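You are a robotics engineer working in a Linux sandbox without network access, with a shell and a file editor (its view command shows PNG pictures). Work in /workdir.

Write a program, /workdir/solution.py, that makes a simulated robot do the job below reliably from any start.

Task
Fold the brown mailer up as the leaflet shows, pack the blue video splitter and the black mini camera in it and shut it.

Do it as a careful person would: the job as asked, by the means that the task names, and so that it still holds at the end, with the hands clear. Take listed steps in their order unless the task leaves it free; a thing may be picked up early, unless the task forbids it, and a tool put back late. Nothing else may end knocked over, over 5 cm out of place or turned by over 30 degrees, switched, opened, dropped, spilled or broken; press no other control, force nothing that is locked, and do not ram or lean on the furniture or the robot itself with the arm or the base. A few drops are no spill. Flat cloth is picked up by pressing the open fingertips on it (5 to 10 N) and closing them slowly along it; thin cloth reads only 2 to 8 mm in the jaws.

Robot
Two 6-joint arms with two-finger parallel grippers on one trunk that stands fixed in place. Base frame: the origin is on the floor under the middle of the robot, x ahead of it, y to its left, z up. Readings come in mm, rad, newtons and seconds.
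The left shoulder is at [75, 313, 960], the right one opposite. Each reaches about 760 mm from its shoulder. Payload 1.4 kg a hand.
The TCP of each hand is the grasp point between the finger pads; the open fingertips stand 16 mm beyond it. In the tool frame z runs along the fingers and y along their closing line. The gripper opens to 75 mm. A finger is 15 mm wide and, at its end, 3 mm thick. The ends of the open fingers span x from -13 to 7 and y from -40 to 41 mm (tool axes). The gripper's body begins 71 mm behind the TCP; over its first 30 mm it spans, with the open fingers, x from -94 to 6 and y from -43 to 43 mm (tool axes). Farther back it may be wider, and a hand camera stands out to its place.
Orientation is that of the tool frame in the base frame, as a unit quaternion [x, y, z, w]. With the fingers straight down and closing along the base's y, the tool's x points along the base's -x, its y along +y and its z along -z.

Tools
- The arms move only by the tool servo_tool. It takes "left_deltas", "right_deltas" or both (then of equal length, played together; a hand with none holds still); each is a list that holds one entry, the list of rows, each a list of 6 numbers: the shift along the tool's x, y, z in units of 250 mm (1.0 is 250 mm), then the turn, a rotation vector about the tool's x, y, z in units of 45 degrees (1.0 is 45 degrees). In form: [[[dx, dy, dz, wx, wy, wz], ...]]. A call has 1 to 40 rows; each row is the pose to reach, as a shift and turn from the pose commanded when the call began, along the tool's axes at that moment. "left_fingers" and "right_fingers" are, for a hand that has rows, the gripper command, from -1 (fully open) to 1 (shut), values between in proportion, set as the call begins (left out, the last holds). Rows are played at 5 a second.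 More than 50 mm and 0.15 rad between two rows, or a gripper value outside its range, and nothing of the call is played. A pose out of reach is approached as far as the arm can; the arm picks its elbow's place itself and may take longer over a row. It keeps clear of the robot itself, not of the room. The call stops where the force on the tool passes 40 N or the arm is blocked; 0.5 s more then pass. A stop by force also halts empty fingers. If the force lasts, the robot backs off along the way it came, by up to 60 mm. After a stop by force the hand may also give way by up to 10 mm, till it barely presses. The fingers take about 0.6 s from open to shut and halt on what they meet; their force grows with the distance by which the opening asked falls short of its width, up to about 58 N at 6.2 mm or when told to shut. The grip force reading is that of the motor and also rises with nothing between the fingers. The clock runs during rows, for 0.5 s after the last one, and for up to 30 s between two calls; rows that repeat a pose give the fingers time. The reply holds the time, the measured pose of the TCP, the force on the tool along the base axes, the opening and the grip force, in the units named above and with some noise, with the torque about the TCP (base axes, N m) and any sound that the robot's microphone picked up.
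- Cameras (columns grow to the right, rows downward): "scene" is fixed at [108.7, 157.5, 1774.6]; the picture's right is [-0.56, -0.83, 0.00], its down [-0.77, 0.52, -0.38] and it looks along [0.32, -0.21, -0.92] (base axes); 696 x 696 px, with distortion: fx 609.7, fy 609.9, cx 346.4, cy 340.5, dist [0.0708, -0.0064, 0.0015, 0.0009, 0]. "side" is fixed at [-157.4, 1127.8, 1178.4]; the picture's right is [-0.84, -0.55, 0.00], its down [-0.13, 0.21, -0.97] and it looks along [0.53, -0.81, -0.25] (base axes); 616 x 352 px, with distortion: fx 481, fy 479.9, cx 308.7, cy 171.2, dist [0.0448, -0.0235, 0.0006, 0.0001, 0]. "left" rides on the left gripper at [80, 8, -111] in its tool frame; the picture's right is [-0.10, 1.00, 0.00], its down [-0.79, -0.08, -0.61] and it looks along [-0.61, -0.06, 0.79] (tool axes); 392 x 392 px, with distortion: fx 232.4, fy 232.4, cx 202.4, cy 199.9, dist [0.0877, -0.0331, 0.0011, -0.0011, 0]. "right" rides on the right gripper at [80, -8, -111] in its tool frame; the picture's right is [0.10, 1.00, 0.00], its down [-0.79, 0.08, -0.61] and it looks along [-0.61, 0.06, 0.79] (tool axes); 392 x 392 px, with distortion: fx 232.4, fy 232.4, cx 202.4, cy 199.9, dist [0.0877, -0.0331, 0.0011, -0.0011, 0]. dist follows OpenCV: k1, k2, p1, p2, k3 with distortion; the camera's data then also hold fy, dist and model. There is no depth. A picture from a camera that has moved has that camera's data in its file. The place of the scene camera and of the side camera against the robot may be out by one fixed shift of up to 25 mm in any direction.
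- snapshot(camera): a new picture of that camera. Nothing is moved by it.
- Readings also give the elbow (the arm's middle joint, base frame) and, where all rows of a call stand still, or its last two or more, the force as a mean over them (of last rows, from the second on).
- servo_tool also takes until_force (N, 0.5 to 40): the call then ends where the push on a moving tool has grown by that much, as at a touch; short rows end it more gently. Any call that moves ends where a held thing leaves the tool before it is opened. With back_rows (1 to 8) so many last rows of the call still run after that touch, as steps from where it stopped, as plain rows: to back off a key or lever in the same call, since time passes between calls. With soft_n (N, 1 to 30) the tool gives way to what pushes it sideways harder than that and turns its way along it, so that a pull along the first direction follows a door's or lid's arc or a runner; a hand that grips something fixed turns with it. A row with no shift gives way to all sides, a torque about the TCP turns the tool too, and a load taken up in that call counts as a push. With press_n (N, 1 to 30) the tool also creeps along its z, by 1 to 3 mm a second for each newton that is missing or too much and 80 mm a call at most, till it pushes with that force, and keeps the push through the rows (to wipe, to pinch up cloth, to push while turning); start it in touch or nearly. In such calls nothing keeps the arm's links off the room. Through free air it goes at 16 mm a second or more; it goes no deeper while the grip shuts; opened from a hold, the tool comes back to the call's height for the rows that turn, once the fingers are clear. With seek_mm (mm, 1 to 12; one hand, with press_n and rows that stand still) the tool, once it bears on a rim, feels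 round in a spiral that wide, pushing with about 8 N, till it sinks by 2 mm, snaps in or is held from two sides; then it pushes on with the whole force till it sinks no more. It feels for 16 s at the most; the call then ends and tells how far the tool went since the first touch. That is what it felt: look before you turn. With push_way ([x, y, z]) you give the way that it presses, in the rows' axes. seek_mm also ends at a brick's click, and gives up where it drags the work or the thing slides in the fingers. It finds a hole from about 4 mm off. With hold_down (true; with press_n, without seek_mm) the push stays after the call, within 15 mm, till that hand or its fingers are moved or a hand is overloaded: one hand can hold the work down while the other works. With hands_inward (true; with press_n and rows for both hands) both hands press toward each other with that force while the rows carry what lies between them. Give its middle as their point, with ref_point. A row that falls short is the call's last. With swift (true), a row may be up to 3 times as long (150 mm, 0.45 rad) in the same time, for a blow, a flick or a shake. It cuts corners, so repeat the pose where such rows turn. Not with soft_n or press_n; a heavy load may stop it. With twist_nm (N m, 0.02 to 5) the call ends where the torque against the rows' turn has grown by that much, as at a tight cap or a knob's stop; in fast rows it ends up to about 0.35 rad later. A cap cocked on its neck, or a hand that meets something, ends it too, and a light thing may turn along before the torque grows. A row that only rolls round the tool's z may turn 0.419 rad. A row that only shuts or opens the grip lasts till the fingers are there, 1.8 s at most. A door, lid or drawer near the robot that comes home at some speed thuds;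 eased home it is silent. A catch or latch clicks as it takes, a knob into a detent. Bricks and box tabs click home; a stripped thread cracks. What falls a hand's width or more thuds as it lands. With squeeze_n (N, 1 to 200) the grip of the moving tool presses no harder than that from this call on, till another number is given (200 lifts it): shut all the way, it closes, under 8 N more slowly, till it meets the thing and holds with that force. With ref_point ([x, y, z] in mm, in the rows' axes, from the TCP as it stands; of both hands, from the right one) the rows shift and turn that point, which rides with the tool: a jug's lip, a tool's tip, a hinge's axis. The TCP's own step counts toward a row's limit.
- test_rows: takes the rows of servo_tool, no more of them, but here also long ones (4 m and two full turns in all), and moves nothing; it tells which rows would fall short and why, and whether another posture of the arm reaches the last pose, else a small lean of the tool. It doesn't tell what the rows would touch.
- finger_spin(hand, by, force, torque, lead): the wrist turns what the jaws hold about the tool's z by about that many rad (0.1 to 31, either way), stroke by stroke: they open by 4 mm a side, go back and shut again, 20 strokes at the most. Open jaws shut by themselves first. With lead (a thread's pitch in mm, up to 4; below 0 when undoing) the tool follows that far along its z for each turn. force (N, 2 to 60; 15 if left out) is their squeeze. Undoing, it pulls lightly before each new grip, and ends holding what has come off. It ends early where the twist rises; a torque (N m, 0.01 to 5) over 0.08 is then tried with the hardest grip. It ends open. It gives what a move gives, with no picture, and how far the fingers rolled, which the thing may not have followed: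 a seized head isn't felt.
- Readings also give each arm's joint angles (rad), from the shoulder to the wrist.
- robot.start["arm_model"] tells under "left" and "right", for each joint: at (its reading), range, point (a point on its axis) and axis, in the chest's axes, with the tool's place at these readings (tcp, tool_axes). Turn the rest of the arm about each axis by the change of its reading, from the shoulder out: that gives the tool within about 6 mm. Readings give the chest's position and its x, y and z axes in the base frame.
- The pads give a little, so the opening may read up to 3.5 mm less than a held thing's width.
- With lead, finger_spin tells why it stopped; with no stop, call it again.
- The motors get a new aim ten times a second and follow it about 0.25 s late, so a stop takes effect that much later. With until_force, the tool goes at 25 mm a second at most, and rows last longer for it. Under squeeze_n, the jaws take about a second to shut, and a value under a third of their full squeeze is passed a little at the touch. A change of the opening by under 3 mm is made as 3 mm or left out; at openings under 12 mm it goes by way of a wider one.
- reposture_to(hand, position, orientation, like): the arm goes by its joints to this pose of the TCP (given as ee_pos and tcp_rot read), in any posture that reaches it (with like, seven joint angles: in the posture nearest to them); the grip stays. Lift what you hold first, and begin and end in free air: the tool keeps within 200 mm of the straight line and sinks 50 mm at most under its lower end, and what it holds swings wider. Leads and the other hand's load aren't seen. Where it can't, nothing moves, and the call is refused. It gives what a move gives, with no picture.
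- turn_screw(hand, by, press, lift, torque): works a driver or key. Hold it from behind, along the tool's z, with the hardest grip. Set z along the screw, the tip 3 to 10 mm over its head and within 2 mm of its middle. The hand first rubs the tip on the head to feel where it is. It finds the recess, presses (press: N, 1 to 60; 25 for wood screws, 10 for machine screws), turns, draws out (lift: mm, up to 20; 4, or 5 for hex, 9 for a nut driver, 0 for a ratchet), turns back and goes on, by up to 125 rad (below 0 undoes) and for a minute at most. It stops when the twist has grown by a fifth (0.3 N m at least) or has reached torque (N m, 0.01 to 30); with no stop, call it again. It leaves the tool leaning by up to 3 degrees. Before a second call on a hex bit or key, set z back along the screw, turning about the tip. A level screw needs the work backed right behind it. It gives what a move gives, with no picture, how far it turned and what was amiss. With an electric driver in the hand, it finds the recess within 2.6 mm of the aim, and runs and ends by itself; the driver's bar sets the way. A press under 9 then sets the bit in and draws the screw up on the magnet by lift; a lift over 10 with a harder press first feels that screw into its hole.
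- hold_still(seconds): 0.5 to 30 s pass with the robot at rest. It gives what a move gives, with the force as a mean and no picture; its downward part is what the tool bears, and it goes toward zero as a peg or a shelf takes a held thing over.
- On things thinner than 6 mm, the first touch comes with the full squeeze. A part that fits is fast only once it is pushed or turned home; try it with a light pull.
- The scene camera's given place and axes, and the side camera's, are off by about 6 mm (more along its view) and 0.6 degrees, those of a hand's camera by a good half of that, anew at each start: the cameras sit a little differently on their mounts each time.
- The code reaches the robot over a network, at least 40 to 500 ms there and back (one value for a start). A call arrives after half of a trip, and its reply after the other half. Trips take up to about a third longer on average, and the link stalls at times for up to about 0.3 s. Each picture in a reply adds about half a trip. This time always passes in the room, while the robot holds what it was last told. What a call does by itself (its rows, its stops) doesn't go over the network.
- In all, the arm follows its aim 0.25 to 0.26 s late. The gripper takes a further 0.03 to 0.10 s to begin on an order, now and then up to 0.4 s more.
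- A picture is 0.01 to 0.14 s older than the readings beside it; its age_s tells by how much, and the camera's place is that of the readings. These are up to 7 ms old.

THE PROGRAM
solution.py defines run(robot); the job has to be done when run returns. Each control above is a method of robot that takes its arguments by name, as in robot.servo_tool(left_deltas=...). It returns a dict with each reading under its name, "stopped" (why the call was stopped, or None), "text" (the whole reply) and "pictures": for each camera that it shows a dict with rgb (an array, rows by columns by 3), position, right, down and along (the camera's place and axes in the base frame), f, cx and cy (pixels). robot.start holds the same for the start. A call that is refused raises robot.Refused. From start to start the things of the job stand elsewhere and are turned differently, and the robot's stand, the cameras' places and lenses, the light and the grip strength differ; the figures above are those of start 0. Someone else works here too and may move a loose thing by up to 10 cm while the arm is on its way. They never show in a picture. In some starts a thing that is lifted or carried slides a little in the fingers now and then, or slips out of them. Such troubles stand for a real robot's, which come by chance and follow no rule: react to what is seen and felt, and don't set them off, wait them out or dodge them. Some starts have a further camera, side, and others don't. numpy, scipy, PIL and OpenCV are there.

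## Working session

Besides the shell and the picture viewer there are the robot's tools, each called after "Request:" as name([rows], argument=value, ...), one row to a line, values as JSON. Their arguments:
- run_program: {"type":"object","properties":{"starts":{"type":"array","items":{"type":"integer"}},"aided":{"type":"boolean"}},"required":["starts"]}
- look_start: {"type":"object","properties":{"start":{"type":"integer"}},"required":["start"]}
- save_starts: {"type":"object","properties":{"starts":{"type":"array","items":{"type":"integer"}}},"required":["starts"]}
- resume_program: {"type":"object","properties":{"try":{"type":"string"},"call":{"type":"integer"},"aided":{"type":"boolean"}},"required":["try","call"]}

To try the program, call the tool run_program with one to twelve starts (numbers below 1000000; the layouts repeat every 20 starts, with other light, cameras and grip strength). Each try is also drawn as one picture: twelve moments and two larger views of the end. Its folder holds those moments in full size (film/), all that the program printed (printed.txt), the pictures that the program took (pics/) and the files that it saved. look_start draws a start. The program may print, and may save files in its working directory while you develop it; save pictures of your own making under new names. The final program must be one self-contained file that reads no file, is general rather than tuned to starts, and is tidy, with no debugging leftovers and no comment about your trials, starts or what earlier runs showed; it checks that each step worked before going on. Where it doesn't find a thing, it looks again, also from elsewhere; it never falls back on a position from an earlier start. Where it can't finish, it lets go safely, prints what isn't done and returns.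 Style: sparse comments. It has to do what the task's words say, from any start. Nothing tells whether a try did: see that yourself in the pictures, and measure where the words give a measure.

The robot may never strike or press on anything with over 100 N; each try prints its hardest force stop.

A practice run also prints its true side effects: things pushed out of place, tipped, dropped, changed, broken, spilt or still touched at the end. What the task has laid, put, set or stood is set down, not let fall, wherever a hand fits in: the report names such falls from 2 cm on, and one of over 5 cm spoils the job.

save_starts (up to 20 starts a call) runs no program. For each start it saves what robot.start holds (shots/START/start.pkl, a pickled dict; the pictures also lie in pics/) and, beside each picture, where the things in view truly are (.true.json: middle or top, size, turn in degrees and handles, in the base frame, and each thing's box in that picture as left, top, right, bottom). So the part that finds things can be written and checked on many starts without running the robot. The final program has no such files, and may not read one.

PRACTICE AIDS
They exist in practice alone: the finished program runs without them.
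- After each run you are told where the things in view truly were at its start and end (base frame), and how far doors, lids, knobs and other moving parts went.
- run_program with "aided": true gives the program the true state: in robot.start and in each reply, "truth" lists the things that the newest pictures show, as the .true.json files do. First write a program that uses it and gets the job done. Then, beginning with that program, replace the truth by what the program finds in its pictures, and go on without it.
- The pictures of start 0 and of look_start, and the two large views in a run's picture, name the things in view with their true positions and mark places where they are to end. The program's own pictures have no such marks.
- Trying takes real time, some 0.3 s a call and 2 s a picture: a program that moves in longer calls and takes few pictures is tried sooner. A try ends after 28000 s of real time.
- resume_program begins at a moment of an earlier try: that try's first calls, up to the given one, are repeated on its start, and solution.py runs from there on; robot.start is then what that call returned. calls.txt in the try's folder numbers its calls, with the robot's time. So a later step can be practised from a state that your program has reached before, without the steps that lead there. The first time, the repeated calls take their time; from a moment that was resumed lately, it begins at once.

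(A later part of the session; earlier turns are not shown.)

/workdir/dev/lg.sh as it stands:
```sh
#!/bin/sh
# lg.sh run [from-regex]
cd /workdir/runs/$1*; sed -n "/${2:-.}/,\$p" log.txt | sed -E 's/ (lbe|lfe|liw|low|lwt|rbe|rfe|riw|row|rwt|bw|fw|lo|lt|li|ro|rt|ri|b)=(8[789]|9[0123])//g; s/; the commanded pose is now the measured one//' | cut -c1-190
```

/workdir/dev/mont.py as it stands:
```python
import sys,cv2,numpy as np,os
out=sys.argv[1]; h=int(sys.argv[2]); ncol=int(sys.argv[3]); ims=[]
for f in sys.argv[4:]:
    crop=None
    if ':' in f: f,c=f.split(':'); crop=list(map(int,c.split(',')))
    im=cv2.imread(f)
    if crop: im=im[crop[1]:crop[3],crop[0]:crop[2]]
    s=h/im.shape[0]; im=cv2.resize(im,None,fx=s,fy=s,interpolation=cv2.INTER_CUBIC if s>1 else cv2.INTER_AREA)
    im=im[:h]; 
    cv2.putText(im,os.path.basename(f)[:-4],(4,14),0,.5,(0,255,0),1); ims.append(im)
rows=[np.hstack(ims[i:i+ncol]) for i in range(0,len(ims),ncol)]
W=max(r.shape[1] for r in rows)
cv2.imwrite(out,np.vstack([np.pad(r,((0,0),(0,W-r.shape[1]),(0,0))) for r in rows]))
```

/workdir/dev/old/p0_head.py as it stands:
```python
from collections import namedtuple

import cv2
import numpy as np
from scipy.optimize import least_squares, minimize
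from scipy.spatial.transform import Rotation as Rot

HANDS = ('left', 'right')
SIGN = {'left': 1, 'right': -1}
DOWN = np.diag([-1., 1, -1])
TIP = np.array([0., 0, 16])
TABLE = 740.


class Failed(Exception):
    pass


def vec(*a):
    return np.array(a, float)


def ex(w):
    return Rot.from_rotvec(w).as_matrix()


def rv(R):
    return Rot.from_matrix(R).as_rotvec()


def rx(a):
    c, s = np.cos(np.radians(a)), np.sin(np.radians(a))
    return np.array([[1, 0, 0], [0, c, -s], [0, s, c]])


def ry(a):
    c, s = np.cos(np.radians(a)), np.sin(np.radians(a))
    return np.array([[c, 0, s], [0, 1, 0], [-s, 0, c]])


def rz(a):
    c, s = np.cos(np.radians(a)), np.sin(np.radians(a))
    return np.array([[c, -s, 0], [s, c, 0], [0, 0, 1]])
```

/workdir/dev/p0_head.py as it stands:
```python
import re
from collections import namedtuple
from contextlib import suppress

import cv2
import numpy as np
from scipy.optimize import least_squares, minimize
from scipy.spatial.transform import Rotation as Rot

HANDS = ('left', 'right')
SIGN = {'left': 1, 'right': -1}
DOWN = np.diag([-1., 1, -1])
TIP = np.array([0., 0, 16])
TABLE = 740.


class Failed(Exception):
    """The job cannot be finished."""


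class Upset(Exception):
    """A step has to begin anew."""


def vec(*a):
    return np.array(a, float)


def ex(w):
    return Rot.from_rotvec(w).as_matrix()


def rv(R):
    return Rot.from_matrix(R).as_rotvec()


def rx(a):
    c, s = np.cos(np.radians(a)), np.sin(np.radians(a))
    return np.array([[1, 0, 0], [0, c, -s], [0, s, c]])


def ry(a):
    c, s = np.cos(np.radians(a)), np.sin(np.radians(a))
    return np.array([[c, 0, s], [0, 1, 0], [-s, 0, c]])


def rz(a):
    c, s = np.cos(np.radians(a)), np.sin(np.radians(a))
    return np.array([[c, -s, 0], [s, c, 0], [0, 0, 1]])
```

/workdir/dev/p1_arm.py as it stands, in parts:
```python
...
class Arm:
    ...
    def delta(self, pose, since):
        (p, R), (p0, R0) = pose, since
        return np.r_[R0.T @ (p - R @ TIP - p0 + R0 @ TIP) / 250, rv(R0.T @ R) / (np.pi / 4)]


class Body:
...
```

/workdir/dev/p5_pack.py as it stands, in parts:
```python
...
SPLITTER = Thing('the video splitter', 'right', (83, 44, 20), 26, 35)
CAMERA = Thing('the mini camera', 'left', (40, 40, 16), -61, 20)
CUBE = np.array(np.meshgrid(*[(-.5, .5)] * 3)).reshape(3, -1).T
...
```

```bash
cd /workdir/dev && sh lg.sh 030_start84 "== camera" | sed -E 's/ (row|low|fw|rfe|lfe|rbe|lbe|l|lwt|rwt|liw|riw)=-?[0-9]+//g; s/the mini camera//' | cut -c1-130 | grep -vE "rise|AGAIN" | head -22; ls ../runs/030_start84/pics | grep png | tail -32 | tr '\n' ' '
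```

```text
== camera call 199 wall 1245
  SPOT scene  510,281,60 0.94 true [('503,287,751', -25.0, 0)] local -217,98,0
  SPOT scene  510,281,60 0.93 true [('503,287,751', -25.0, 0)] local -218,99,0
  GRIP 150,5,0 room 16
route:10 #202 364s L -221,91,67 e0,-1,-0 F-1,-3,-1 w75/0 @384,74,-94
  SPOT left  521,279,66 0.76 true [('503,287,751', -25.0, 0)] local -216,110,0
pick:16 #204 368s L -216,104,-1 e1,-3,-3 F1,-4,2 w75/0 @384,74,-94
pick:17 #205 369s L -217,105,-1 e0,-2,-4 F0,0,2 w0/43 @384,74,-94
pick:19 #206 371s L -220,101,66 e-1,-1,-1 F-1,-1,-2 w0/43 @384,74,-94
route:10 #208 374s L -206,-172,251 e-0,-0,1 F-0,2,1 w75/0 @384,74,-94
  SPOT scene  234,26,71 0.71 true [('443,321,751', -26.0, 0)] local 57,-158,0
  SPOT scene  None 0.65 true [('443,321,751', -26.0, 0)] local None
route:10 #211 377s L -206,-172,251 e-0,-0,1 F1,2,1 w75/0 @384,74,-94
route:10 #212 378s R 373,-128,250 e1,0,-0 F-0,-2,-1 w75/0 @384,74,-94
  SPOT scene  None 0.65 true [('443,321,751', -26.0, 0)] local None
route:10 #214 380s L -220,61,269 e-0,1,-1 F1,-2,-2 w75/0 @384,74,-94
  SPOT left  605,509,28 0.75 true [('443,321,751', -26.0, 0)] local -451,176,0
  GRIP 208,25,0 room 23
route:10 #216 383s L -436,152,63 e1,-0,-1 F2,-4,1 w75/0 @384,74,-94
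  SPOT left  None 0.65 true [('443,321,751', -26.0, 0)] local None
route:10 #219 388s L -205,-172,252 e1,0,2 F-1,2,0 w75/0 @384,74,-94
  SPOT scene  235,28,-6 0.68 true [('443,321,751', -26.0, 0)] local 55,-158,0
195_right.png 200_right.png 218_scene.png 219_scene.png 221_right.png 226_right.png 232_right.png 234_scene.png 235_scene.png 237_left.png 243_scene.png 244_scene.png 247_scene.png 249_left.png 251_left.png 254_scene.png 255_scene.png 257_left.png 260_scene.png 261_scene.png 263_left.png 266_scene.png 267_scene.png 270_scene.png 272_left.png 275_scene.png 276_scene.png 279_scene.png 281_left.png 284_scene.png 285_scene.png 287_left.png 
```

```bash
cd /workdir/dev && P=../runs/030_start84/pics; python3 mont.py /tmp/a.png 460 3 $P/235_scene.png $P/237_left.png $P/243_scene.png $P/247_scene.png $P/249_left.png ../runs/030_start131/pics/$(ls ../runs/030_start131/pics | grep scene.png | sed -n 3p)
```

```text
(no output)
```

View /tmp/a.png

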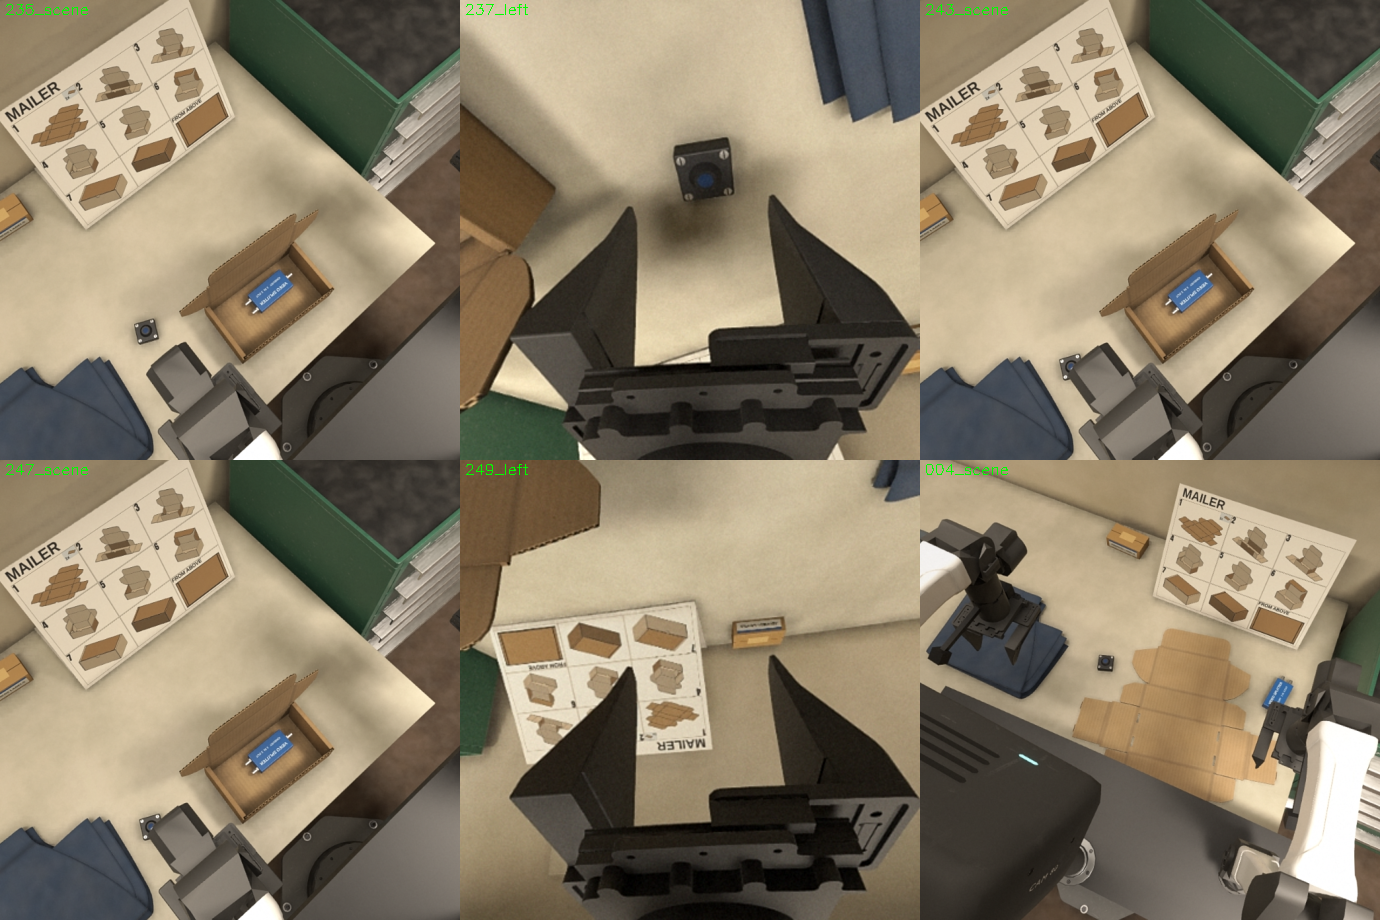

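```bash
cd /workdir/dev && grep -h "out of reach" ../runs/0[01]*/log.txt ../runs/02*/log.txt | sed -E 's/.*approached as far as the arm can: //' | cut -c1-110 | sort | uniq | shuf -n 6 --random-source=/bin/ls; cat p0_head.py p1_arm.py > ../solution.py; cat >> ../solution.py <<'E'

def run(robot):
    B=Body(robot); out=[]
    for h,ys in (('left',(280,170,60)),('right',(-10,-120))):
        A=B.arm[h]
        for y in ys:
            for lean in (15,40):
                o=[]
                for z in (660,700,740,780,820):
                    R=ry(-lean)@DOWN
                    rows=[A.delta((vec(x,y,z),R),A.sent).tolist() for x in np.arange(430,230,-5.)]
                    r=robot.test_rows(**{h+'_deltas':[rows]}); t=r['text']
                    if not out: open('t.txt','w').write(t); out.append(1)
                    m=re.search(r'row (\d+)[^\n]*?(body)',t)
                    if m:
                        k=min(int(x[1]) for x in re.finditer(r'row (\d+): [^;\n]*body',t)) if re.search(r'row (\d+): [^;\n]*body',t) else int(m[1])
                        c=vec(430-5*(k-1),y,z)+R@(92,0,-136); o.append('%.0f,%.0f'%(c[0],c[2]))
                    else: o.append('-' if 'short' not in t else '?'+t[:0])
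                print(h,y,lean,*o)
E
```

```text
row 2 (row 2: the arm would meet the other arm; short by 4.0 mm and 0.035 rad)']
row 2 (row 2: the arm would meet the robot's body; short by 5.0 mm and 0.052 rad)"]
row 1 (row 1: the arm would meet the other arm; short by 8.0 mm and 0.017 rad)']
row 7 (row 7: the arm would meet the other arm; short by 3.0 mm and 0.035 rad)']
row 8 (row 8: the arm would meet the robot's body; short by 4.0 mm and 0.052 rad)"]
row 2 (row 2: joint 4 at its end (1 is at the shoulder); short by 5.0 mm and 0.035 rad)']
```

Request:
run_program(starts=[0], aided=true)

```text
start 0: the program ran to its end; ended at 19 s after 50 calls; force stops 0; side effects: none; picture: runs/031_start0/film.png
truly, at the start (base frame, mm): brown mailer middle [388.0, 78.0, 741.0], turned -107.0 degrees; blue video splitter middle [634.0, -148.0, 750.0], turned 117.0 degrees; brown mailer inside top [392.0, 77.0, 743.0], turned -107.0 degrees; black mini camera middle [640.0, 245.0, 751.0], turned -14.0 degrees; folded work shorts middle [408.0, 578.0, 764.0], turned -89.0 degrees; folded work shorts middle [402.0, 569.0, 748.0], turned -91.0 degrees; top tool cabinet drawer middle [551.0, -600.0, 872.0], slid to 0.0 (shut 0.0, open 375.0); second tool cabinet drawer middle [551.0, -600.0, 779.0], slid to 0.0 (shut 0.0, open 375.0); brown mailer left front ear middle [337.0, 230.0, 741.0], turned to -0.0 degrees (shut 90.0, open 0.0); brown mailer left inner wall middle [450.0, 286.0, 741.0], turned to 0.0 degrees (shut 90.0, open 0.0); brown mailer right inner wall middle [326.0, -129.0, 741.0], turned to 0.0 degrees (shut 90.0, open 0.0); brown mailer left wall top middle [439.0, 251.0, 741.0], turned to 0.0 degrees (shut 90.0, open 0.0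); brown mailer left outer wall middle [428.0, 215.0, 741.0], turned to -0.0 degrees (shut 90.0, open 0.0); brown mailer right wall top middle [337.0, -94.0, 741.0], turned to 0.0 degrees (shut 90.0, open 0.0); third tool cabinet drawer middle [551.0, -600.0, 685.0], slid to 0.0 (shut 0.0, open 375.0)
truly, at the end (base frame, mm): brown mailer middle [388.0, 78.0, 741.0], turned -107.0 degrees; blue video splitter middle [634.0, -148.0, 750.0], turned 117.0 degrees; brown mailer inside top [392.0, 77.0, 743.0], turned -107.0 degrees; black mini camera middle [640.0, 245.0, 751.0], turned -14.0 degrees; folded work shorts middle [408.0, 578.0, 764.0], turned -89.0 degrees; folded work shorts middle [402.0, 569.0, 748.0], turned -91.0 degrees; top tool cabinet drawer middle [551.0, -600.0, 872.0], slid to 0.0 (shut 0.0, open 375.0); second tool cabinet drawer middle [551.0, -600.0, 779.0], slid to 0.0 (shut 0.0, open 375.0); brown mailer left front ear middle [337.0, 230.0, 741.0], turned to -0.0 degrees (shut 90.0, open 0.0); brown mailer left inner wall middle [450.0, 286.0, 741.0], turned to 0.0 degrees (shut 90.0, open 0.0); brown mailer right inner wall middle [326.0, -129.0, 741.0], turned to 0.0 degrees (shut 90.0, open 0.0); brown mailer left wall top middle [439.0, 251.0, 741.0], turned to 0.0 degrees (shut 90.0, open 0.0); brown mailer left outer wall middle [428.0, 215.0, 741.0], turned to -0.0 degrees (shut 90.0, open 0.0); brown mailer right wall top middle [337.0, -94.0, 741.0], turned to 0.0 degrees (shut 90.0, open 0.0); third tool cabinet drawer middle [551.0, -600.0, 685.0], slid to 0.0 (shut 0.0, open 375.0)
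truly, parts that move: top tool cabinet drawer slides from 0 (shut) to 375 (open) mm: 0 at the start, 0 to 0 on the way, 0 at the end; second tool cabinet drawer slides from 0 (shut) to 375 (open) mm: 0 at the start, 0 to 0 on the way, 0 at the end; brown mailer left front ear turns from 90 (shut) to 0 (open) degrees: -0 at the start, -0 to -0 on the way, -0 at the end; brown mailer left inner wall turns from 90 (shut) to 0 (open) degrees: 0 at the start, 0 to 0 on the way, 0 at the end; brown mailer right inner wall turns from 90 (shut) to 0 (open) degrees: 0 at the start, 0 to 0 on the way, 0 at the end; brown mailer left wall top turns from 90 (shut) to 0 (open) degrees: 0 at the start, 0 to 0 on the way, 0 at the end; brown mailer left outer wall turns from 90 (shut) to 0 (open) degrees: -0 at the start, -0 to -0 on the way, -0 at the end; brown mailer right wall top turns from 90 (shut) to 0 (open) degrees: 0 at the start, 0 to 0 on the way, 0 at the end
left 280 15 - 171,808 171,848 - 126,928
left 280 40 167,705 ? 167,785 167,825 162,865
left 170 15 - 171,808 171,848 - -
left 170 40 152,705 112,745 167,785 167,825 157,865
left 60 15 - 171,808 171,848 - -
left 60 40 137,705 112,745 167,785 167,825 162,865
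right -10 15 - 171,808 171,848 - -
right -10 40 132,705 112,745 162,785 167,825 157,865
right -120 15 - 171,808 171,848 - -
right -120 40 137,705 112,745 167,785 167,825 157,865
```

```bash
cd /workdir/dev && ls && wc -l p*.py dbg.py m8.py dry.py && cat p0_head.py p1_arm.py
```

```text
a.py
base0.py
build.sh
cam.py
dbg.py
dry.py
e1.py
e2.py
e3.py
e4.py
e5.py
e6.py
e7.py
kin.py
lay.py
lg.sh
lib.py
m1.py
m2.py
m3.py
m4.py
m5.py
m6.py
m7.py
m8.py
mk.sh
mont.py
mt.py
mv.py
old
p0_head.py
p1_arm.py
p2_eye.py
p3_base.py
p3_job.py
p3_old.py
p4_fold.py
p5_pack.py
p6_lid.py
p7_job.py
sm.sh
t1.py
t10.py
t11.py
t12.py
t2.py
t3.py
t4.py
t5.py
t6.py
t7.py
t8.py
t9.py
vt.py
x0.py
   51 p0_head.py
  186 p1_arm.py
  298 p2_eye.py
  158 p3_base.py
  173 p3_job.py
  173 p3_old.py
  265 p4_fold.py
  221 p5_pack.py
  115 p6_lid.py
   44 p7_job.py
   81 dbg.py
   54 m8.py
   55 dry.py
 1874 total
import re
from collections import namedtuple
from contextlib import suppress

import cv2
import numpy as np
from scipy.optimize import least_squares, minimize
from scipy.spatial.transform import Rotation as Rot

HANDS = ('left', 'right')
SIGN = {'left': 1, 'right': -1}
DOWN = np.diag([-1., 1, -1])
TIP = np.array([0., 0, 16])
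TABLE = 740.


class Failed(Exception):
    """The job cannot be finished."""


class Upset(Exception):
    """A step has to begin anew."""


def vec(*a):
    return np.array(a, float)


def ex(w):
    return Rot.from_rotvec(w).as_matrix()


def rv(R):
    return Rot.from_matrix(R).as_rotvec()


def rx(a):
    c, s = np.cos(np.radians(a)), np.sin(np.radians(a))
    return np.array([[1, 0, 0], [0, c, -s], [0, s, c]])


def ry(a):
    c, s = np.cos(np.radians(a)), np.sin(np.radians(a))
    return np.array([[c, 0, s], [0, 1, 0], [-s, 0, c]])


def rz(a):
    c, s = np.cos(np.radians(a)), np.sin(np.radians(a))
    return np.array([[c, -s, 0], [s, c, 0], [0, 0, 1]])


# ---------------------------------------------------------------- arms

LOW = vec(-2.583, -1.536, 0.035, -1.536, 0.035, -2.059)
HIGH = vec(3.019, 2.059, 3.054, 1.536, 3.107, 2.059)
STIFF = vec(80, 80, 80, 10, 10, 10) * 1000           # N mm per rad
DEAD = np.radians([.25, .72, .48, .4, .3, .33])      # joint friction, as an angle
WRIST = vec(-44, 0, -166.3)


def fk(hand, q):
    """Fingertip, orientation, joint points and joint axes."""
    s, d = SIGN[hand], np.degrees(q)
    foot = vec(60, 300 * s, 960)
    R = rz(-s * d[0])
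    across, shoulder = R[:, 1], foot + R @ (20, 0, 0)
    R = R @ ry(d[1])
    elbow = shoulder + R @ (0, 0, 264)
    R = R @ ry(d[2] - 90)
    knuckle = elbow + R @ (245, 0, 60)
    R = R @ ry(d[3] - 90)
    wrist, fifth = knuckle + R @ (0, 0, -74), s * R[:, 0]
    R = R @ rx(s * (d[4] - 90)) @ rz(s * d[5])
    axes = np.array([(0, 0, -s), across, across, across, fifth, s * R[:, 2]])
    R = R @ DOWN
    return wrist + R @ (TIP - WRIST), R, np.array([foot, shoulder, elbow, knuckle, wrist, wrist]), axes


def ik(hand, tip, R):
    """Joint angles and how far they stay from their ends (rad)."""
    s = SIGN[hand]
    w = tip + R @ (WRIST - TIP) - (60, 300 * s, 960)
    azimuth = np.arctan2(w[1], w[0])
    M = rz(-np.degrees(azimuth)) @ R @ DOWN
    pitch, yaw, roll = np.arctan2(M[0, 2], M[2, 2]), -np.arcsin(np.clip(M[1, 2], -1, 1)), np.arctan2(M[1, 0], M[1, 1])
    x, z = np.hypot(w[0], w[1]) - 20 + 74 * np.sin(pitch), w[2] + 74 * np.cos(pitch)
    fore = np.hypot(245, 60)
    c = (x * x + z * z - 264 ** 2 - fore ** 2) / (2 * 264 * fore)
    bend = np.arccos(np.clip(c, -1, 1))
    q2 = np.arctan2(x, z) - np.arctan2(fore * np.sin(bend), 264 + fore * np.cos(bend))
    q3 = bend + np.arctan2(60, 245)
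    q = vec(-s * azimuth, q2, q3, pitch + np.pi - q2 - q3, np.pi / 2 + s * yaw, s * roll)
    return q, min((q - LOW).min(), (HIGH - q).min(), (1 - c) * 5)


def jacobian(hand, q):
    tip, _, points, axes = fk(hand, q)
    return np.c_[np.cross(axes, tip - points), axes].T


def between(a, b, share):
    return a[0] + (b[0] - a[0]) * share, a[1] @ ex(rv(a[1].T @ b[1]) * share)


class Arm:
    """One arm: turns wanted fingertip poses and pushes into commands for its soft joints."""

    def __init__(self, hand, reply):
        self.hand, self.offset, self.slack = hand, np.zeros(6), np.zeros(3)
        self.read(reply)
        self.halt()
        self.lose(0, 0)

    def pose(self, q):
        tip, R = fk(self.hand, q + self.offset)[:2]
        return tip + self.slack, R

    def read(self, reply):
        R = Rot.from_quat(reply[self.hand + '_tcp_rot']).as_matrix()
        self.q = ik(self.hand, np.array(reply[self.hand + '_ee_pos']) + R @ TIP, R)[0]
        self.tip, self.R = self.pose(self.q)
        self.force = np.array(reply[self.hand + '_ft_force'], float)
        self.width, self.grip = reply[self.hand + '_gripper_width'], reply[self.hand + '_grasp_force']

    def halt(self):
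        self.aim, self.q_aim, self.drag = (self.tip, self.R, np.zeros(6)), self.q, np.zeros(6)

    def lever(self):
        """How a shift and turn of the base frame moves the tool."""
        return np.block([[np.eye(3), np.cross(np.eye(3), self.tip).T], [np.zeros((3, 3)), np.eye(3)]])

    def lose(self, shift, turn):
        """The command has jumped to about the measured pose."""
        back = np.linalg.inv(self.lever())
        self.sent, self.doubt = fk(self.hand, self.q)[:2], back @ np.diag(np.repeat((shift, turn), 3) ** 2) @ back.T

    def anchor(self):
        """Hanging free, the arm shows where its command truly is."""
        if self.doubt.any() and not self.aim[2].any():
            (p, R), (p0, R0), H = fk(self.hand, self.q)[:2], fk(self.hand, self.q_aim)[:2], self.lever()
            gain = self.doubt @ H.T @ np.linalg.inv(H @ self.doubt @ H.T + np.diag(np.repeat((2.2, .008), 3) ** 2))
            shift, turn = np.split(gain @ np.r_[p - p0, rv(R @ R0.T)], 2)
            self.doubt = self.doubt - gain @ H @ self.doubt
            self.sent = ex(turn) @ (self.sent[0] - p) + p + shift + np.cross(turn, p), ex(turn) @ self.sent[1]

    def correct(self, error):
        self.offset, self.slack = np.radians(error[:6]), error[6:9].copy()
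        self.tip, self.R = self.pose(self.q)
        self.aim = (*self.pose(self.q_aim), self.aim[2])

    def plan(self, way, step, turn):
        """Wanted (tip, R, push) for every row."""
        rows, (p0, R0, f0) = [], self.aim
        for p, R, f, *own in way:
            w, f = rv(R0.T @ R), np.r_[f, 0, 0, 0][:6]
            n = max(np.linalg.norm(p - p0) / (own[0] if own else step), np.linalg.norm(w) / turn,
                    np.linalg.norm((f - f0)[:3]) / 5, 1)
            n = int(np.ceil(n - 1e-3))
            rows += [(p0 + (p - p0) * k / n, R0 @ ex(w * k / n), f0 + (f - f0) * k / n) for k in range(1, n + 1)]
            p0, R0, f0 = p, R, f
        return rows

    def command(self, row):
        q = ik(self.hand, row[0] - self.slack, row[1])[0] - self.offset
        self.drag = np.clip(self.drag + (q - self.q_aim) / np.radians(.15), -1, 1)
        self.aim, self.q_aim = row, q
        q = q + DEAD * self.drag + jacobian(self.hand, q).T @ row[2] / STIFF
        return fk(self.hand, np.clip(q, LOW + .02, HIGH - .02))[:2]

    def delta(self, pose, since):
        (p, R), (p0, R0) = pose, since
        return np.r_[R0.T @ (p - R @ TIP - p0 + R0 @ TIP) / 250, rv(R0.T @ R) / (np.pi / 4)]


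class Body:
    def __init__(self, robot):
        self.robot, self.reply = robot, robot.start
        self.arm = {h: Arm(h, robot.start) for h in HANDS}
        self.clicks, self.slackened = 0, []

    def take(self, reply):
        self.reply = reply
        for arm in self.arm.values():
            arm.read(reply)

    def move(self, ways, jaws=None, step=42, turn=.12, rest=0, **options):
        """Plays ways of (tip, R, push) for one hand or both."""
        while self.slackened:
            arm = self.arm[self.slackened.pop()]
            held, arm.aim = arm.aim, (*arm.aim[:2], np.zeros(6))
            if held[2].any():
                self.move({arm.hand: [held]})
        ways = {**{h: [self.arm[h].aim] for h in jaws or {}}, **ways}
        rows = {h: self.arm[h].plan(way, step, turn) for h, way in ways.items()}
        played, last = [], {h: self.arm[h].sent for h in rows}
        for k in range(max(map(len, rows.values())) + rest):
            now = {h: self.arm[h].command(r[min(k, len(r) - 1)]) for h, r in rows.items()}
            d = np.array([self.arm[h].delta(now[h], last[h]) for h in now])
            n = int(max(np.linalg.norm(d[:, :3], axis=1).max() / .19, np.linalg.norm(d[:, 3:], axis=1).max() / .18)) + 1
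            played += [(k, {h: between(last[h], now[h], j / n) for h in now}) for j in range(1, n + 1)]
            last = now
        for first in range(0, len(played), 40):
            part, args = played[first:first + 40], dict(options)
            for h in rows:
                arm = self.arm[h]
                args[h + '_deltas'] = [[arm.delta(row[h], arm.sent).tolist() for _, row in part]]
                if jaws and h in jaws:
                    args[h + '_fingers'] = float(np.clip(1 - jaws[h] / 37.5, -1, 1))
                arm.sent = part[-1][1][h]
            self.take(self.robot.servo_tool(**args))
            text = self.reply['text']
            self.clicks += text.count('click')
            if self.reply['stopped']:
                self.slackened = [h for h in HANDS if h not in rows]
                for h, arm in self.arm.items():
                    arm.lose(4, .015)
                    if h in rows:
                        arm.halt()
                row = re.search(r'stopped in row (\d+).*left the tool', text)
                if not row:
                    raise Upset
                k = part[min(int(row[1]), len(part)) - 1][0]
                return self.move({h: r[min(k, len(r) - 1):] for h, r in rows.items()}, jaws, step, turn, rest, **options)
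            for h in rows:
                if h + ' hand out of reach' in text:
                    sent = self.arm[h].sent
                    self.arm[h].lose(8, .04)
                    if np.linalg.norm(self.arm[h].sent[0] - sent[0]) < 25:
                        self.arm[h].sent = sent

    def wait(self, seconds):
        self.take(self.robot.hold_still(seconds=seconds))

    def look(self, camera):
        return self.robot.snapshot(camera=camera)['pictures'][camera]
```

```bash
cd /workdir/dev && cat p2_eye.py
```

```text
# ---------------------------------------------------------------- the mailer's shape

U, V, Z = np.eye(3)
CARD = 3.


def blank():
    """Each panel: parent, the way it lies from its crease, and its outline, which begins with that crease."""
    wall = lambda s: [(-105, 59 * s), (105, 59 * s), (105, 127 * s), (-105, 127 * s)]
    corner = [(92, 285), (89.5, 293.5), (84, 300), (75, 303)]
    panels = {'base': (None, V, [(-108.5, -59), (108.5, -59), (108.5, 59), (-108.5, 59)]),
              'front': ('base', -V, wall(-1)), 'back': ('base', V, wall(1)),
              'lid': ('back', V, [(-97, 127), (97, 127), (97, 241.3), (-97, 241.3)]),
              'flap': ('lid', V, [(-92, 241.3), (92, 241.3)] + corner + [(-u, v) for u, v in corner[::-1]])}
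    for h, s in (('left', -1), ('right', 1)):
        put = lambda points, t=1: [(u * s, v * t) for u, v in points]
        ear = [(105, 125.5), (105, 62), (155, 62), (159, 66), (159, 110), (133, 124)]
        panels[h + ' front ear'] = ('front', s * U, put(ear, -1))
        panels[h + ' back ear'] = ('back', s * U, put(ear))
        panels[h + ' wing'] = ('lid', s * U, put([(97, 235), (97, 130), (112, 133), (128, 143), (143, 158.5), (156, 179), (156, 214)]))
        panels[h + ' outer'] = ('base', s * U, put([(108.5, 59.4), (108.5, -59.4), (176.3, -59.4), (176.3, 59.4)]))
        panels[h + ' top'] = (h + ' outer', s * U, put([(176.3, 55), (176.3, -55), (183.1, -55), (183.1, 55)]))
        panels[h + ' inner'] = (h + ' top', s * U, put([(183.1, 55), (183.1, -55), (249.5, -54), (249.5, 54)]))
    return {k: (parent, way, np.array([(u, v, CARD / 2) for u, v in outline])) for k, (parent, way, outline) in panels.items()}


PANELS = blank()
NAMES = list(PANELS)
SLOTS = [np.array([(s * u, t * v, CARD / 2) for u, v in ((99.5, 20), (104, 20), (104, 43), (99.5, 43))])
         for s in (-1, 1) for t in (-1, 1)]


def hinged(folds):
    """Turn and shift of each panel from its place in the flat blank."""
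    poses = {}
    for a, (name, (parent, way, outline)) in zip(folds, PANELS.items()):
        R, t = poses[parent] if parent else (np.eye(3), np.zeros(3))
        fold = rx(a * way[1]) if way[1] else ry(-a * way[0])
        poses[name] = R @ fold, t + R @ (outline[0] - fold @ outline[0])
    return np.array([p[0] for p in poses.values()]), np.array([p[1] for p in poses.values()])


def sides(outline):
    """Start, end and outward normal of each side of a convex outline."""
    a, b = outline, np.roll(outline, -1, 0)
    n = np.cross(b - a, Z) / np.linalg.norm(b - a, axis=1)[:, None]
    return a, b, n * np.sign(((a - outline.mean(0)) * n).sum(1))[:, None]


def inside(outline, points, margin=0.):
    a, _, n = sides(outline)
    return (points @ n.T - (a * n).sum(1)).max(-1) < margin


def marks(gap=5.):
    """Points along all edges: panel, place, outward normal, and the panel that folds there (-1 on a cut edge)."""
    rows = []
    for k, (name, (parent, _, outline)) in enumerate(PANELS.items()):
        for shape, sign in [(outline, 1)] + [(slot, -1) for slot in SLOTS if not parent]:
            for a, b, n in zip(*sides(shape)):
                count = round(np.linalg.norm(b - a) / gap)
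                for p in a + (b - a) * (np.arange(count)[:, None] + .5) / max(count, 1):
                    joined = [j for j, other in enumerate(PANELS.values()) if j != k and inside(other[2], p + .5 * n)]
                    if not (name == 'front' and abs(p[0]) < 12 and p[1] < -100):
                        rows.append((k, p, sign * n, max(k, joined[0]) if joined else -1))
    return [np.array(column) for column in zip(*rows)]


OWNER, PLACE, OUTWARD, CREASE = marks()


# ---------------------------------------------------------------- seeing

class View:
    """A picture and the camera that took it."""

    def __init__(self, picture):
        self.eye = np.array(picture['position'], float)
        self.axes = Rot.from_matrix(np.array([picture[k] for k in ('right', 'down', 'along')]).T).as_matrix()
        self.focal, self.middle = vec(picture['f'], picture.get('fy', picture['f'])), vec(picture['cx'], picture['cy'])
        self.dist = np.array(picture.get('dist', [0] * 5), float)
        self.rgb = cv2.GaussianBlur(picture['rgb'].astype(np.float32), (0, 0), .7)
        self.size = vec(*self.rgb.shape[1::-1])
        self.light = np.log(self.rgb.mean(2) + 8)
        self.warm = np.log((self.rgb[..., 0] + 8) / (self.rgb[..., 2] + 8))
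        top = self.rgb.max(2)
        self.dark = top < .3 * np.percentile(top, 92)
        solid = cv2.morphologyEx(self.dark.astype(np.uint8), cv2.MORPH_OPEN, np.ones((7, 7)))
        self.hidden = cv2.dilate(solid, np.ones((9, 9))).astype(np.float32)
        self.tone = np.percentile(self.warm[self.hidden == 0], 85)

    def project(self, points, eye=None, axes=None):
        d = (points - (self.eye if eye is None else eye)) @ (self.axes if axes is None else axes)
        depth = np.maximum(d[..., 2], .3 * np.linalg.norm(d, axis=-1))
        x, y = d[..., 0] / depth, d[..., 1] / depth
        k1, k2, p1, p2 = self.dist[:4]
        r = np.minimum(x * x + y * y, 1.8)
        s = 1 + k1 * r + k2 * r * r
        return self.middle + self.focal * np.stack([x * s + 2 * p1 * x * y + p2 * (r + 2 * x * x),
                                                    y * s + p1 * (r + 2 * y * y) + 2 * p2 * x * y], -1)

    def ground(self, pixel, z, eye, axes):
        ray = axes @ np.r_[cv2.undistortPoints(((pixel - self.middle) / self.focal)[None, None], np.eye(3), self.dist).ravel(), 1]
        return eye + ray * (z - eye[2]) / min(ray[2], -.01)

    def sample(self, image, pixels, border=0):
        p = pixels.astype(np.float32)
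        return cv2.remap(image, p[..., 0], p[..., 1], cv2.INTER_LINEAR, borderValue=border)

    def table_end(self, eye, axes):
        """The y at which the bright table top ends on the right, or None."""
        x, y = np.meshgrid(np.arange(300, 640, 8.), np.arange(-100, -460, -3.), indexing='ij')
        pixels = self.project(np.stack([x, y, np.full(x.shape, TABLE)], -1), eye, axes)
        bright = self.sample(self.rgb.mean(2), np.clip(pixels, 0, self.size - 1))
        drop = np.median(bright[:, :-4] - bright[:, 4:], 0) / np.median(bright[:, :10])
        return y[0, 2 + drop.argmax()] if drop.max() > .25 else None

    def fingertip(self, guess):
        x, y = int(guess[0]) - 16, int(guess[1]) - 14
        patch = cv2.resize(self.rgb[y:y + 36, x:x + 33].max(2), None, fx=4, fy=4, interpolation=cv2.INTER_CUBIC)
        mask = (patch < np.percentile(patch, (8, 70)).mean()).astype(np.uint8)
        mask = cv2.morphologyEx(mask, cv2.MORPH_OPEN, cv2.getStructuringElement(cv2.MORPH_ELLIPSE, (13, 13)))
        count, label = cv2.connectedComponents(mask)
        rows, columns = np.nonzero(label == np.bincount(label[-1], minlength=count + 1)[1:].argmax() + 1)
        near = (rows > rows.min(initial=999) + 4) & (rows < rows.min(initial=999) + 16)
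        return vec(x + (columns[near].mean() + .5) / 4 - .5, y + rows.min() / 4 - .5) if near.any() else vec(0, 0)

    def edges(self, folds, eye, axes):
        """The marks in sight from eye, in the mailer's frame, and what lies round each."""
        R, t = hinged(folds)
        face = np.sign(((eye - t) * R[:, :, 2]).sum(1) - CARD / 2)
        flat = PLACE + Z * CARD / 2 * face[OWNER, None]
        points = np.einsum('nij,nj->ni', R[OWNER], flat) + t[OWNER]
        outward = np.einsum('nij,nj->ni', R[OWNER], OUTWARD)
        sight = points - eye
        far = np.linalg.norm(sight, axis=1)
        pixels = self.project(points, eye, axes)
        k = np.flatnonzero((np.abs(np.r_[folds, 90])[CREASE] > 35) & (np.abs((sight * R[OWNER, :, 2]).sum(1)) > .1 * far)
                           & ((pixels > 4) & (pixels < self.size - 5)).all(1))
        covered, backed = np.zeros((2, len(k)), bool)
        rays = np.array([sight[k] + 2.5 * outward[k], sight[k] - 2.5 * outward[k]])
        for j, (_, _, outline) in enumerate(PANELS.values()):
            origin, way = (eye - t[j]) @ R[j], rays @ R[j]
            s = (CARD / 2 - origin[2]) / np.where(np.abs(way[..., 2]) < 1e-6, 1e-6, way[..., 2])
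            hit = inside(outline, origin + s[..., None] * way) & (OWNER[k] != j) & (s > 0)
            covered |= hit[1] & (s[1] < 1) | hit[0] & (s[0] < 1 - 8 / far[k])
            backed |= hit[0]
        k, backed = k[~covered], backed[~covered]
        along = self.project(points[k] + np.cross(R[OWNER[k], :, 2], outward[k]), eye, axes) - pixels[k]
        normal = along[:, ::-1] * (1, -1) / (np.linalg.norm(along, axis=1)[:, None] + 1e-9)
        normal *= np.sign(((self.project(points[k] + outward[k], eye, axes) - pixels[k]) * normal).sum(1))[:, None]
        cut = (CREASE[k] < 0) & ((sight[k] * outward[k]).sum(1) < -.15 * far[k])
        return Edges(k, flat[k], points[k], pixels[k], normal, backed, cut)

    def response(self, edges, span):
        """How much each place along each mark's normal looks like the end of a card face."""
        steps = np.arange(-span - 2, span + 2.1, .5)
        line = edges.pixels[:, None] + steps[:, None] * edges.normal[:, None]
        side = edges.normal[:, None, ::-1] * (1, -1)
        light, warm = (sum(self.sample(image, line + k * side) for k in (-1.2, 0, 1.2)) / 3 for image in (self.light, self.warm))
        dim, pale = light[:, 1:-7] - light[:, 7:-1], warm[:, 1:-7] - warm[:, 7:-1]
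        brown = np.clip((np.maximum(warm[:, :-8], warm[:, 1:-7]) - self.tone + .42) / .2, 0, 1)
        value = np.where(edges.cut[:, None], np.maximum(dim, 0) / .5 + pale / .6, np.where(edges.backed[:, None], dim / .25, pale / .3))
        value = np.maximum(value, -dim / .25 * edges.backed[:, None])
        clear = self.sample(self.hidden, line, 1) < .1
        clear = clear[:, :-8] & clear[:, 8:]
        return steps[4:-4], np.tanh(np.maximum(value, 0)) * brown * clear, clear, brown


Edges = namedtuple('Edges', 'number flat points pixels normal backed cut')
POSE, FOLDS = slice(0, 3), slice(33, 33 + len(NAMES))
ERRORS = {'scene': slice(3, 9), 'left': slice(9, 21), 'right': slice(21, 33)}
SLACK = vec(1.5, 1.5, 1.5, .4, .4, .4)


class Belief:
    """The mailer's place and folds, and the errors of the scene camera and the arms, with their covariance."""

    def __init__(self):
        arm = np.r_[.8, 1.2, 1.5, 2.2, 1.8, 2.5, SLACK]
        self.P = np.diag(np.r_[9, 9, 3, 14, 14, 16, .8, .8, .8, arm, arm, np.full(len(NAMES), .1)] ** 2)
        self.x = np.zeros(len(self.P))
        self.mount = {h: vec(80, 8 * SIGN[h], -111) for h in HANDS}

    def frame(self, x=None):
        x = self.x if x is None else x
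        return vec(x[0], x[1], TABLE), rz(x[2])

    def fold(self, name):
        return self.x[FOLDS][NAMES.index(name)]

    def expect(self, folds, doubt=6):
        for name, angle in folds.items():
            self.reset(FOLDS.start + NAMES.index(name), angle, doubt)

    def reset(self, k, value, doubt):
        self.x[k], self.P[k], self.P[:, k] = value, 0, 0
        self.P[k, k] = np.diag(doubt ** 2) if isinstance(k, slice) else doubt ** 2

    def stir(self, shift, turn):
        self.P[POSE, POSE] += np.diag(vec(shift, shift, turn) ** 2)
        self.P[FOLDS, FOLDS] += np.diag(np.where(np.abs(self.x[FOLDS]) > 5, 1.5, .1))

    def camera(self, view, name, q, x):
        """The camera's place and axes in the base frame."""
        error = x[ERRORS[name]]
        tilt = ex(np.radians(error[-3:]))
        if name == 'scene':
            return view.eye + error[:3], tilt @ view.axes
        tip, R = fk(name, q + np.radians(error[:6]))[:2]
        return tip + error[6:9] + tilt @ R @ (self.mount[name] - TIP), tilt @ R @ fk(name, q)[1].T @ view.axes

    def relative(self, view, name, q, x):
        (origin, turn), (eye, axes) = self.frame(x), self.camera(view, name, q, x)
        return turn.T @ (eye - origin), turn.T @ axes

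    def gauge(self, view, h, q, width):
        """Finds where a hand's camera sits from its open fingertips."""
        axes = fk(h, q)[1].T @ view.axes
        tips = np.array([(6.6, s * (width / 2 + 1.9), 16) for s in (-1, 1)])
        seen = np.array([view.fingertip(p) for p in view.project(tips, self.mount[h], axes)])
        found = least_squares(lambda eye: (view.project(tips, eye, axes) - seen).ravel(), self.mount[h])
        good = np.abs(found.fun).max() < 1 and np.linalg.norm(found.x - self.mount[h]) < 14
        if good:
            self.mount[h] = found.x
        return good

    def match(self, view, name, q, x):
        """Fits the edges from the guess x: the state, its covariance, and which marks were found and which in the open."""
        used = np.r_[POSE, ERRORS[name], FOLDS]
        prior, P = np.linalg.inv(self.P), self.P

        def image(x, edges):
            R, t = hinged(x[FOLDS])
            k = OWNER[edges.number]
            return view.project(np.einsum('nij,nj->ni', R[k], edges.flat) + t[k], *self.relative(view, name, q, x))

        for share in (1, .55, .3, .15, .08):
            edges = view.edges(x[FOLDS], *self.relative(view, name, q, x))
            if len(edges.number) < 12:
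                return self.x, self.P, edges.number[:0], edges.number
            J = np.zeros((len(edges.number), len(x)))
            for k in used:
                J[:, k] = ((image(x + np.eye(len(x))[k] * .01, edges) - edges.pixels) * edges.normal).sum(1) * 100
            doubt = np.clip(np.sqrt(((J @ self.P) * J).sum(1)), 0, 14) * share
            steps, value, clear, _ = view.response(edges, int(2 * doubt.max()) + 3)
            move = np.zeros(len(x))
            for narrow in (1.2, .9, .7, .55, .45):
                width = np.hypot(doubt * narrow, 1.1)
                like = value ** 3 * np.exp(-.5 * ((steps - (J @ move)[:, None]) / width[:, None]) ** 2)
                total = like.sum(1)
                weight = .3 * total / (total + .25) / (1.8 + .15 * width ** 2)
                P = np.linalg.inv(prior + J.T @ (J * weight[:, None]))
                move = P @ (J.T @ (weight * (like * steps).sum(1) / (total + 1e-9)) + prior @ (self.x - x))
            x = x + move
        near = np.abs(steps - (J @ move)[:, None]) <= 1.5
        return x, P, edges.number[(value * near).max(1) > .35], edges.number[(clear & near).any(1)]

    def sweep(self, view, name, q, shift, turn, best=3):
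        """The likeliest places of the mailer within this shift and turn of the believed one."""
        edges = view.edges(self.x[FOLDS], *self.relative(view, name, q, self.x))
        keep = np.flatnonzero(~edges.backed)
        keep = keep[::len(keep) // 130 + 1]
        if len(keep) < 10:
            return []
        eye, axes = self.camera(view, name, q, self.x)
        step = max(shift / 22, 3)
        scale = view.focal[0] / np.linalg.norm(eye - self.frame()[0]) * step
        warm = cv2.GaussianBlur(np.clip(view.warm, view.tone - .4, view.tone), (0, 0), max(scale * .5, 1))
        grid = np.arange(-shift, shift + 1, step)
        shifts = np.stack(np.meshgrid(grid, grid, [0]), -1).reshape(-1, 3)
        guesses = []
        for a in np.arange(-turn, turn + .1, step / 2.5):
            points = edges.points[keep] @ rz(self.x[2] + a).T + self.frame()[0]
            pixels = view.project(points + shifts[:, None], eye, axes)
            c, s = np.cos(np.radians(a)), np.sin(np.radians(a))
            across = edges.normal[keep] @ vec((c, -s), (s, c)) * (scale * .8 + 1)
            step_down = view.sample(warm, pixels - across) - view.sample(warm, pixels + across)
            score = (np.clip(step_down, -.1, .3) * (view.sample(view.hidden, pixels, 1) < .5)).sum(1)
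            guesses.append((score.max(), *shifts[score.argmax(), :2], a))
        chosen = []
        for _, *move in sorted(guesses, reverse=True):
            if all(np.abs((np.array(move) - other) * (1, 1, 2.5)).max() > 2.5 * step for other in chosen):
                chosen.append(np.array(move))
        return [self.x + np.r_[move, np.zeros(len(self.x) - 3)] for move in chosen[:best]]

    def scan(self, view, name, q, x, panel, angles):
        """The angle of this panel's fold that explains the picture best, and by what lead over distant ones."""
        x, seat, k, scores = x.copy(), self.relative(view, name, q, x), NAMES.index(panel), []
        for x[FOLDS.start + k] in angles:
            edges = view.edges(x[FOLDS], *seat)
            _, value, clear, brown = view.response(edges, 2) if len(edges.number) else np.zeros((4, 0, 1))
            score = value.max(1) - (1.35 - brown.max(1) - .15 * edges.backed) * clear.any(1)
            scores.append(score[CREASE[edges.number] != k].sum())
        best = np.argmax(scores + 4 * np.exp(-.5 * ((angles - self.fold(panel)) / 12) ** 2))
        return angles[best], scores[best] - max(np.array(scores)[np.abs(angles - angles[best]) > 14], default=0)
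```

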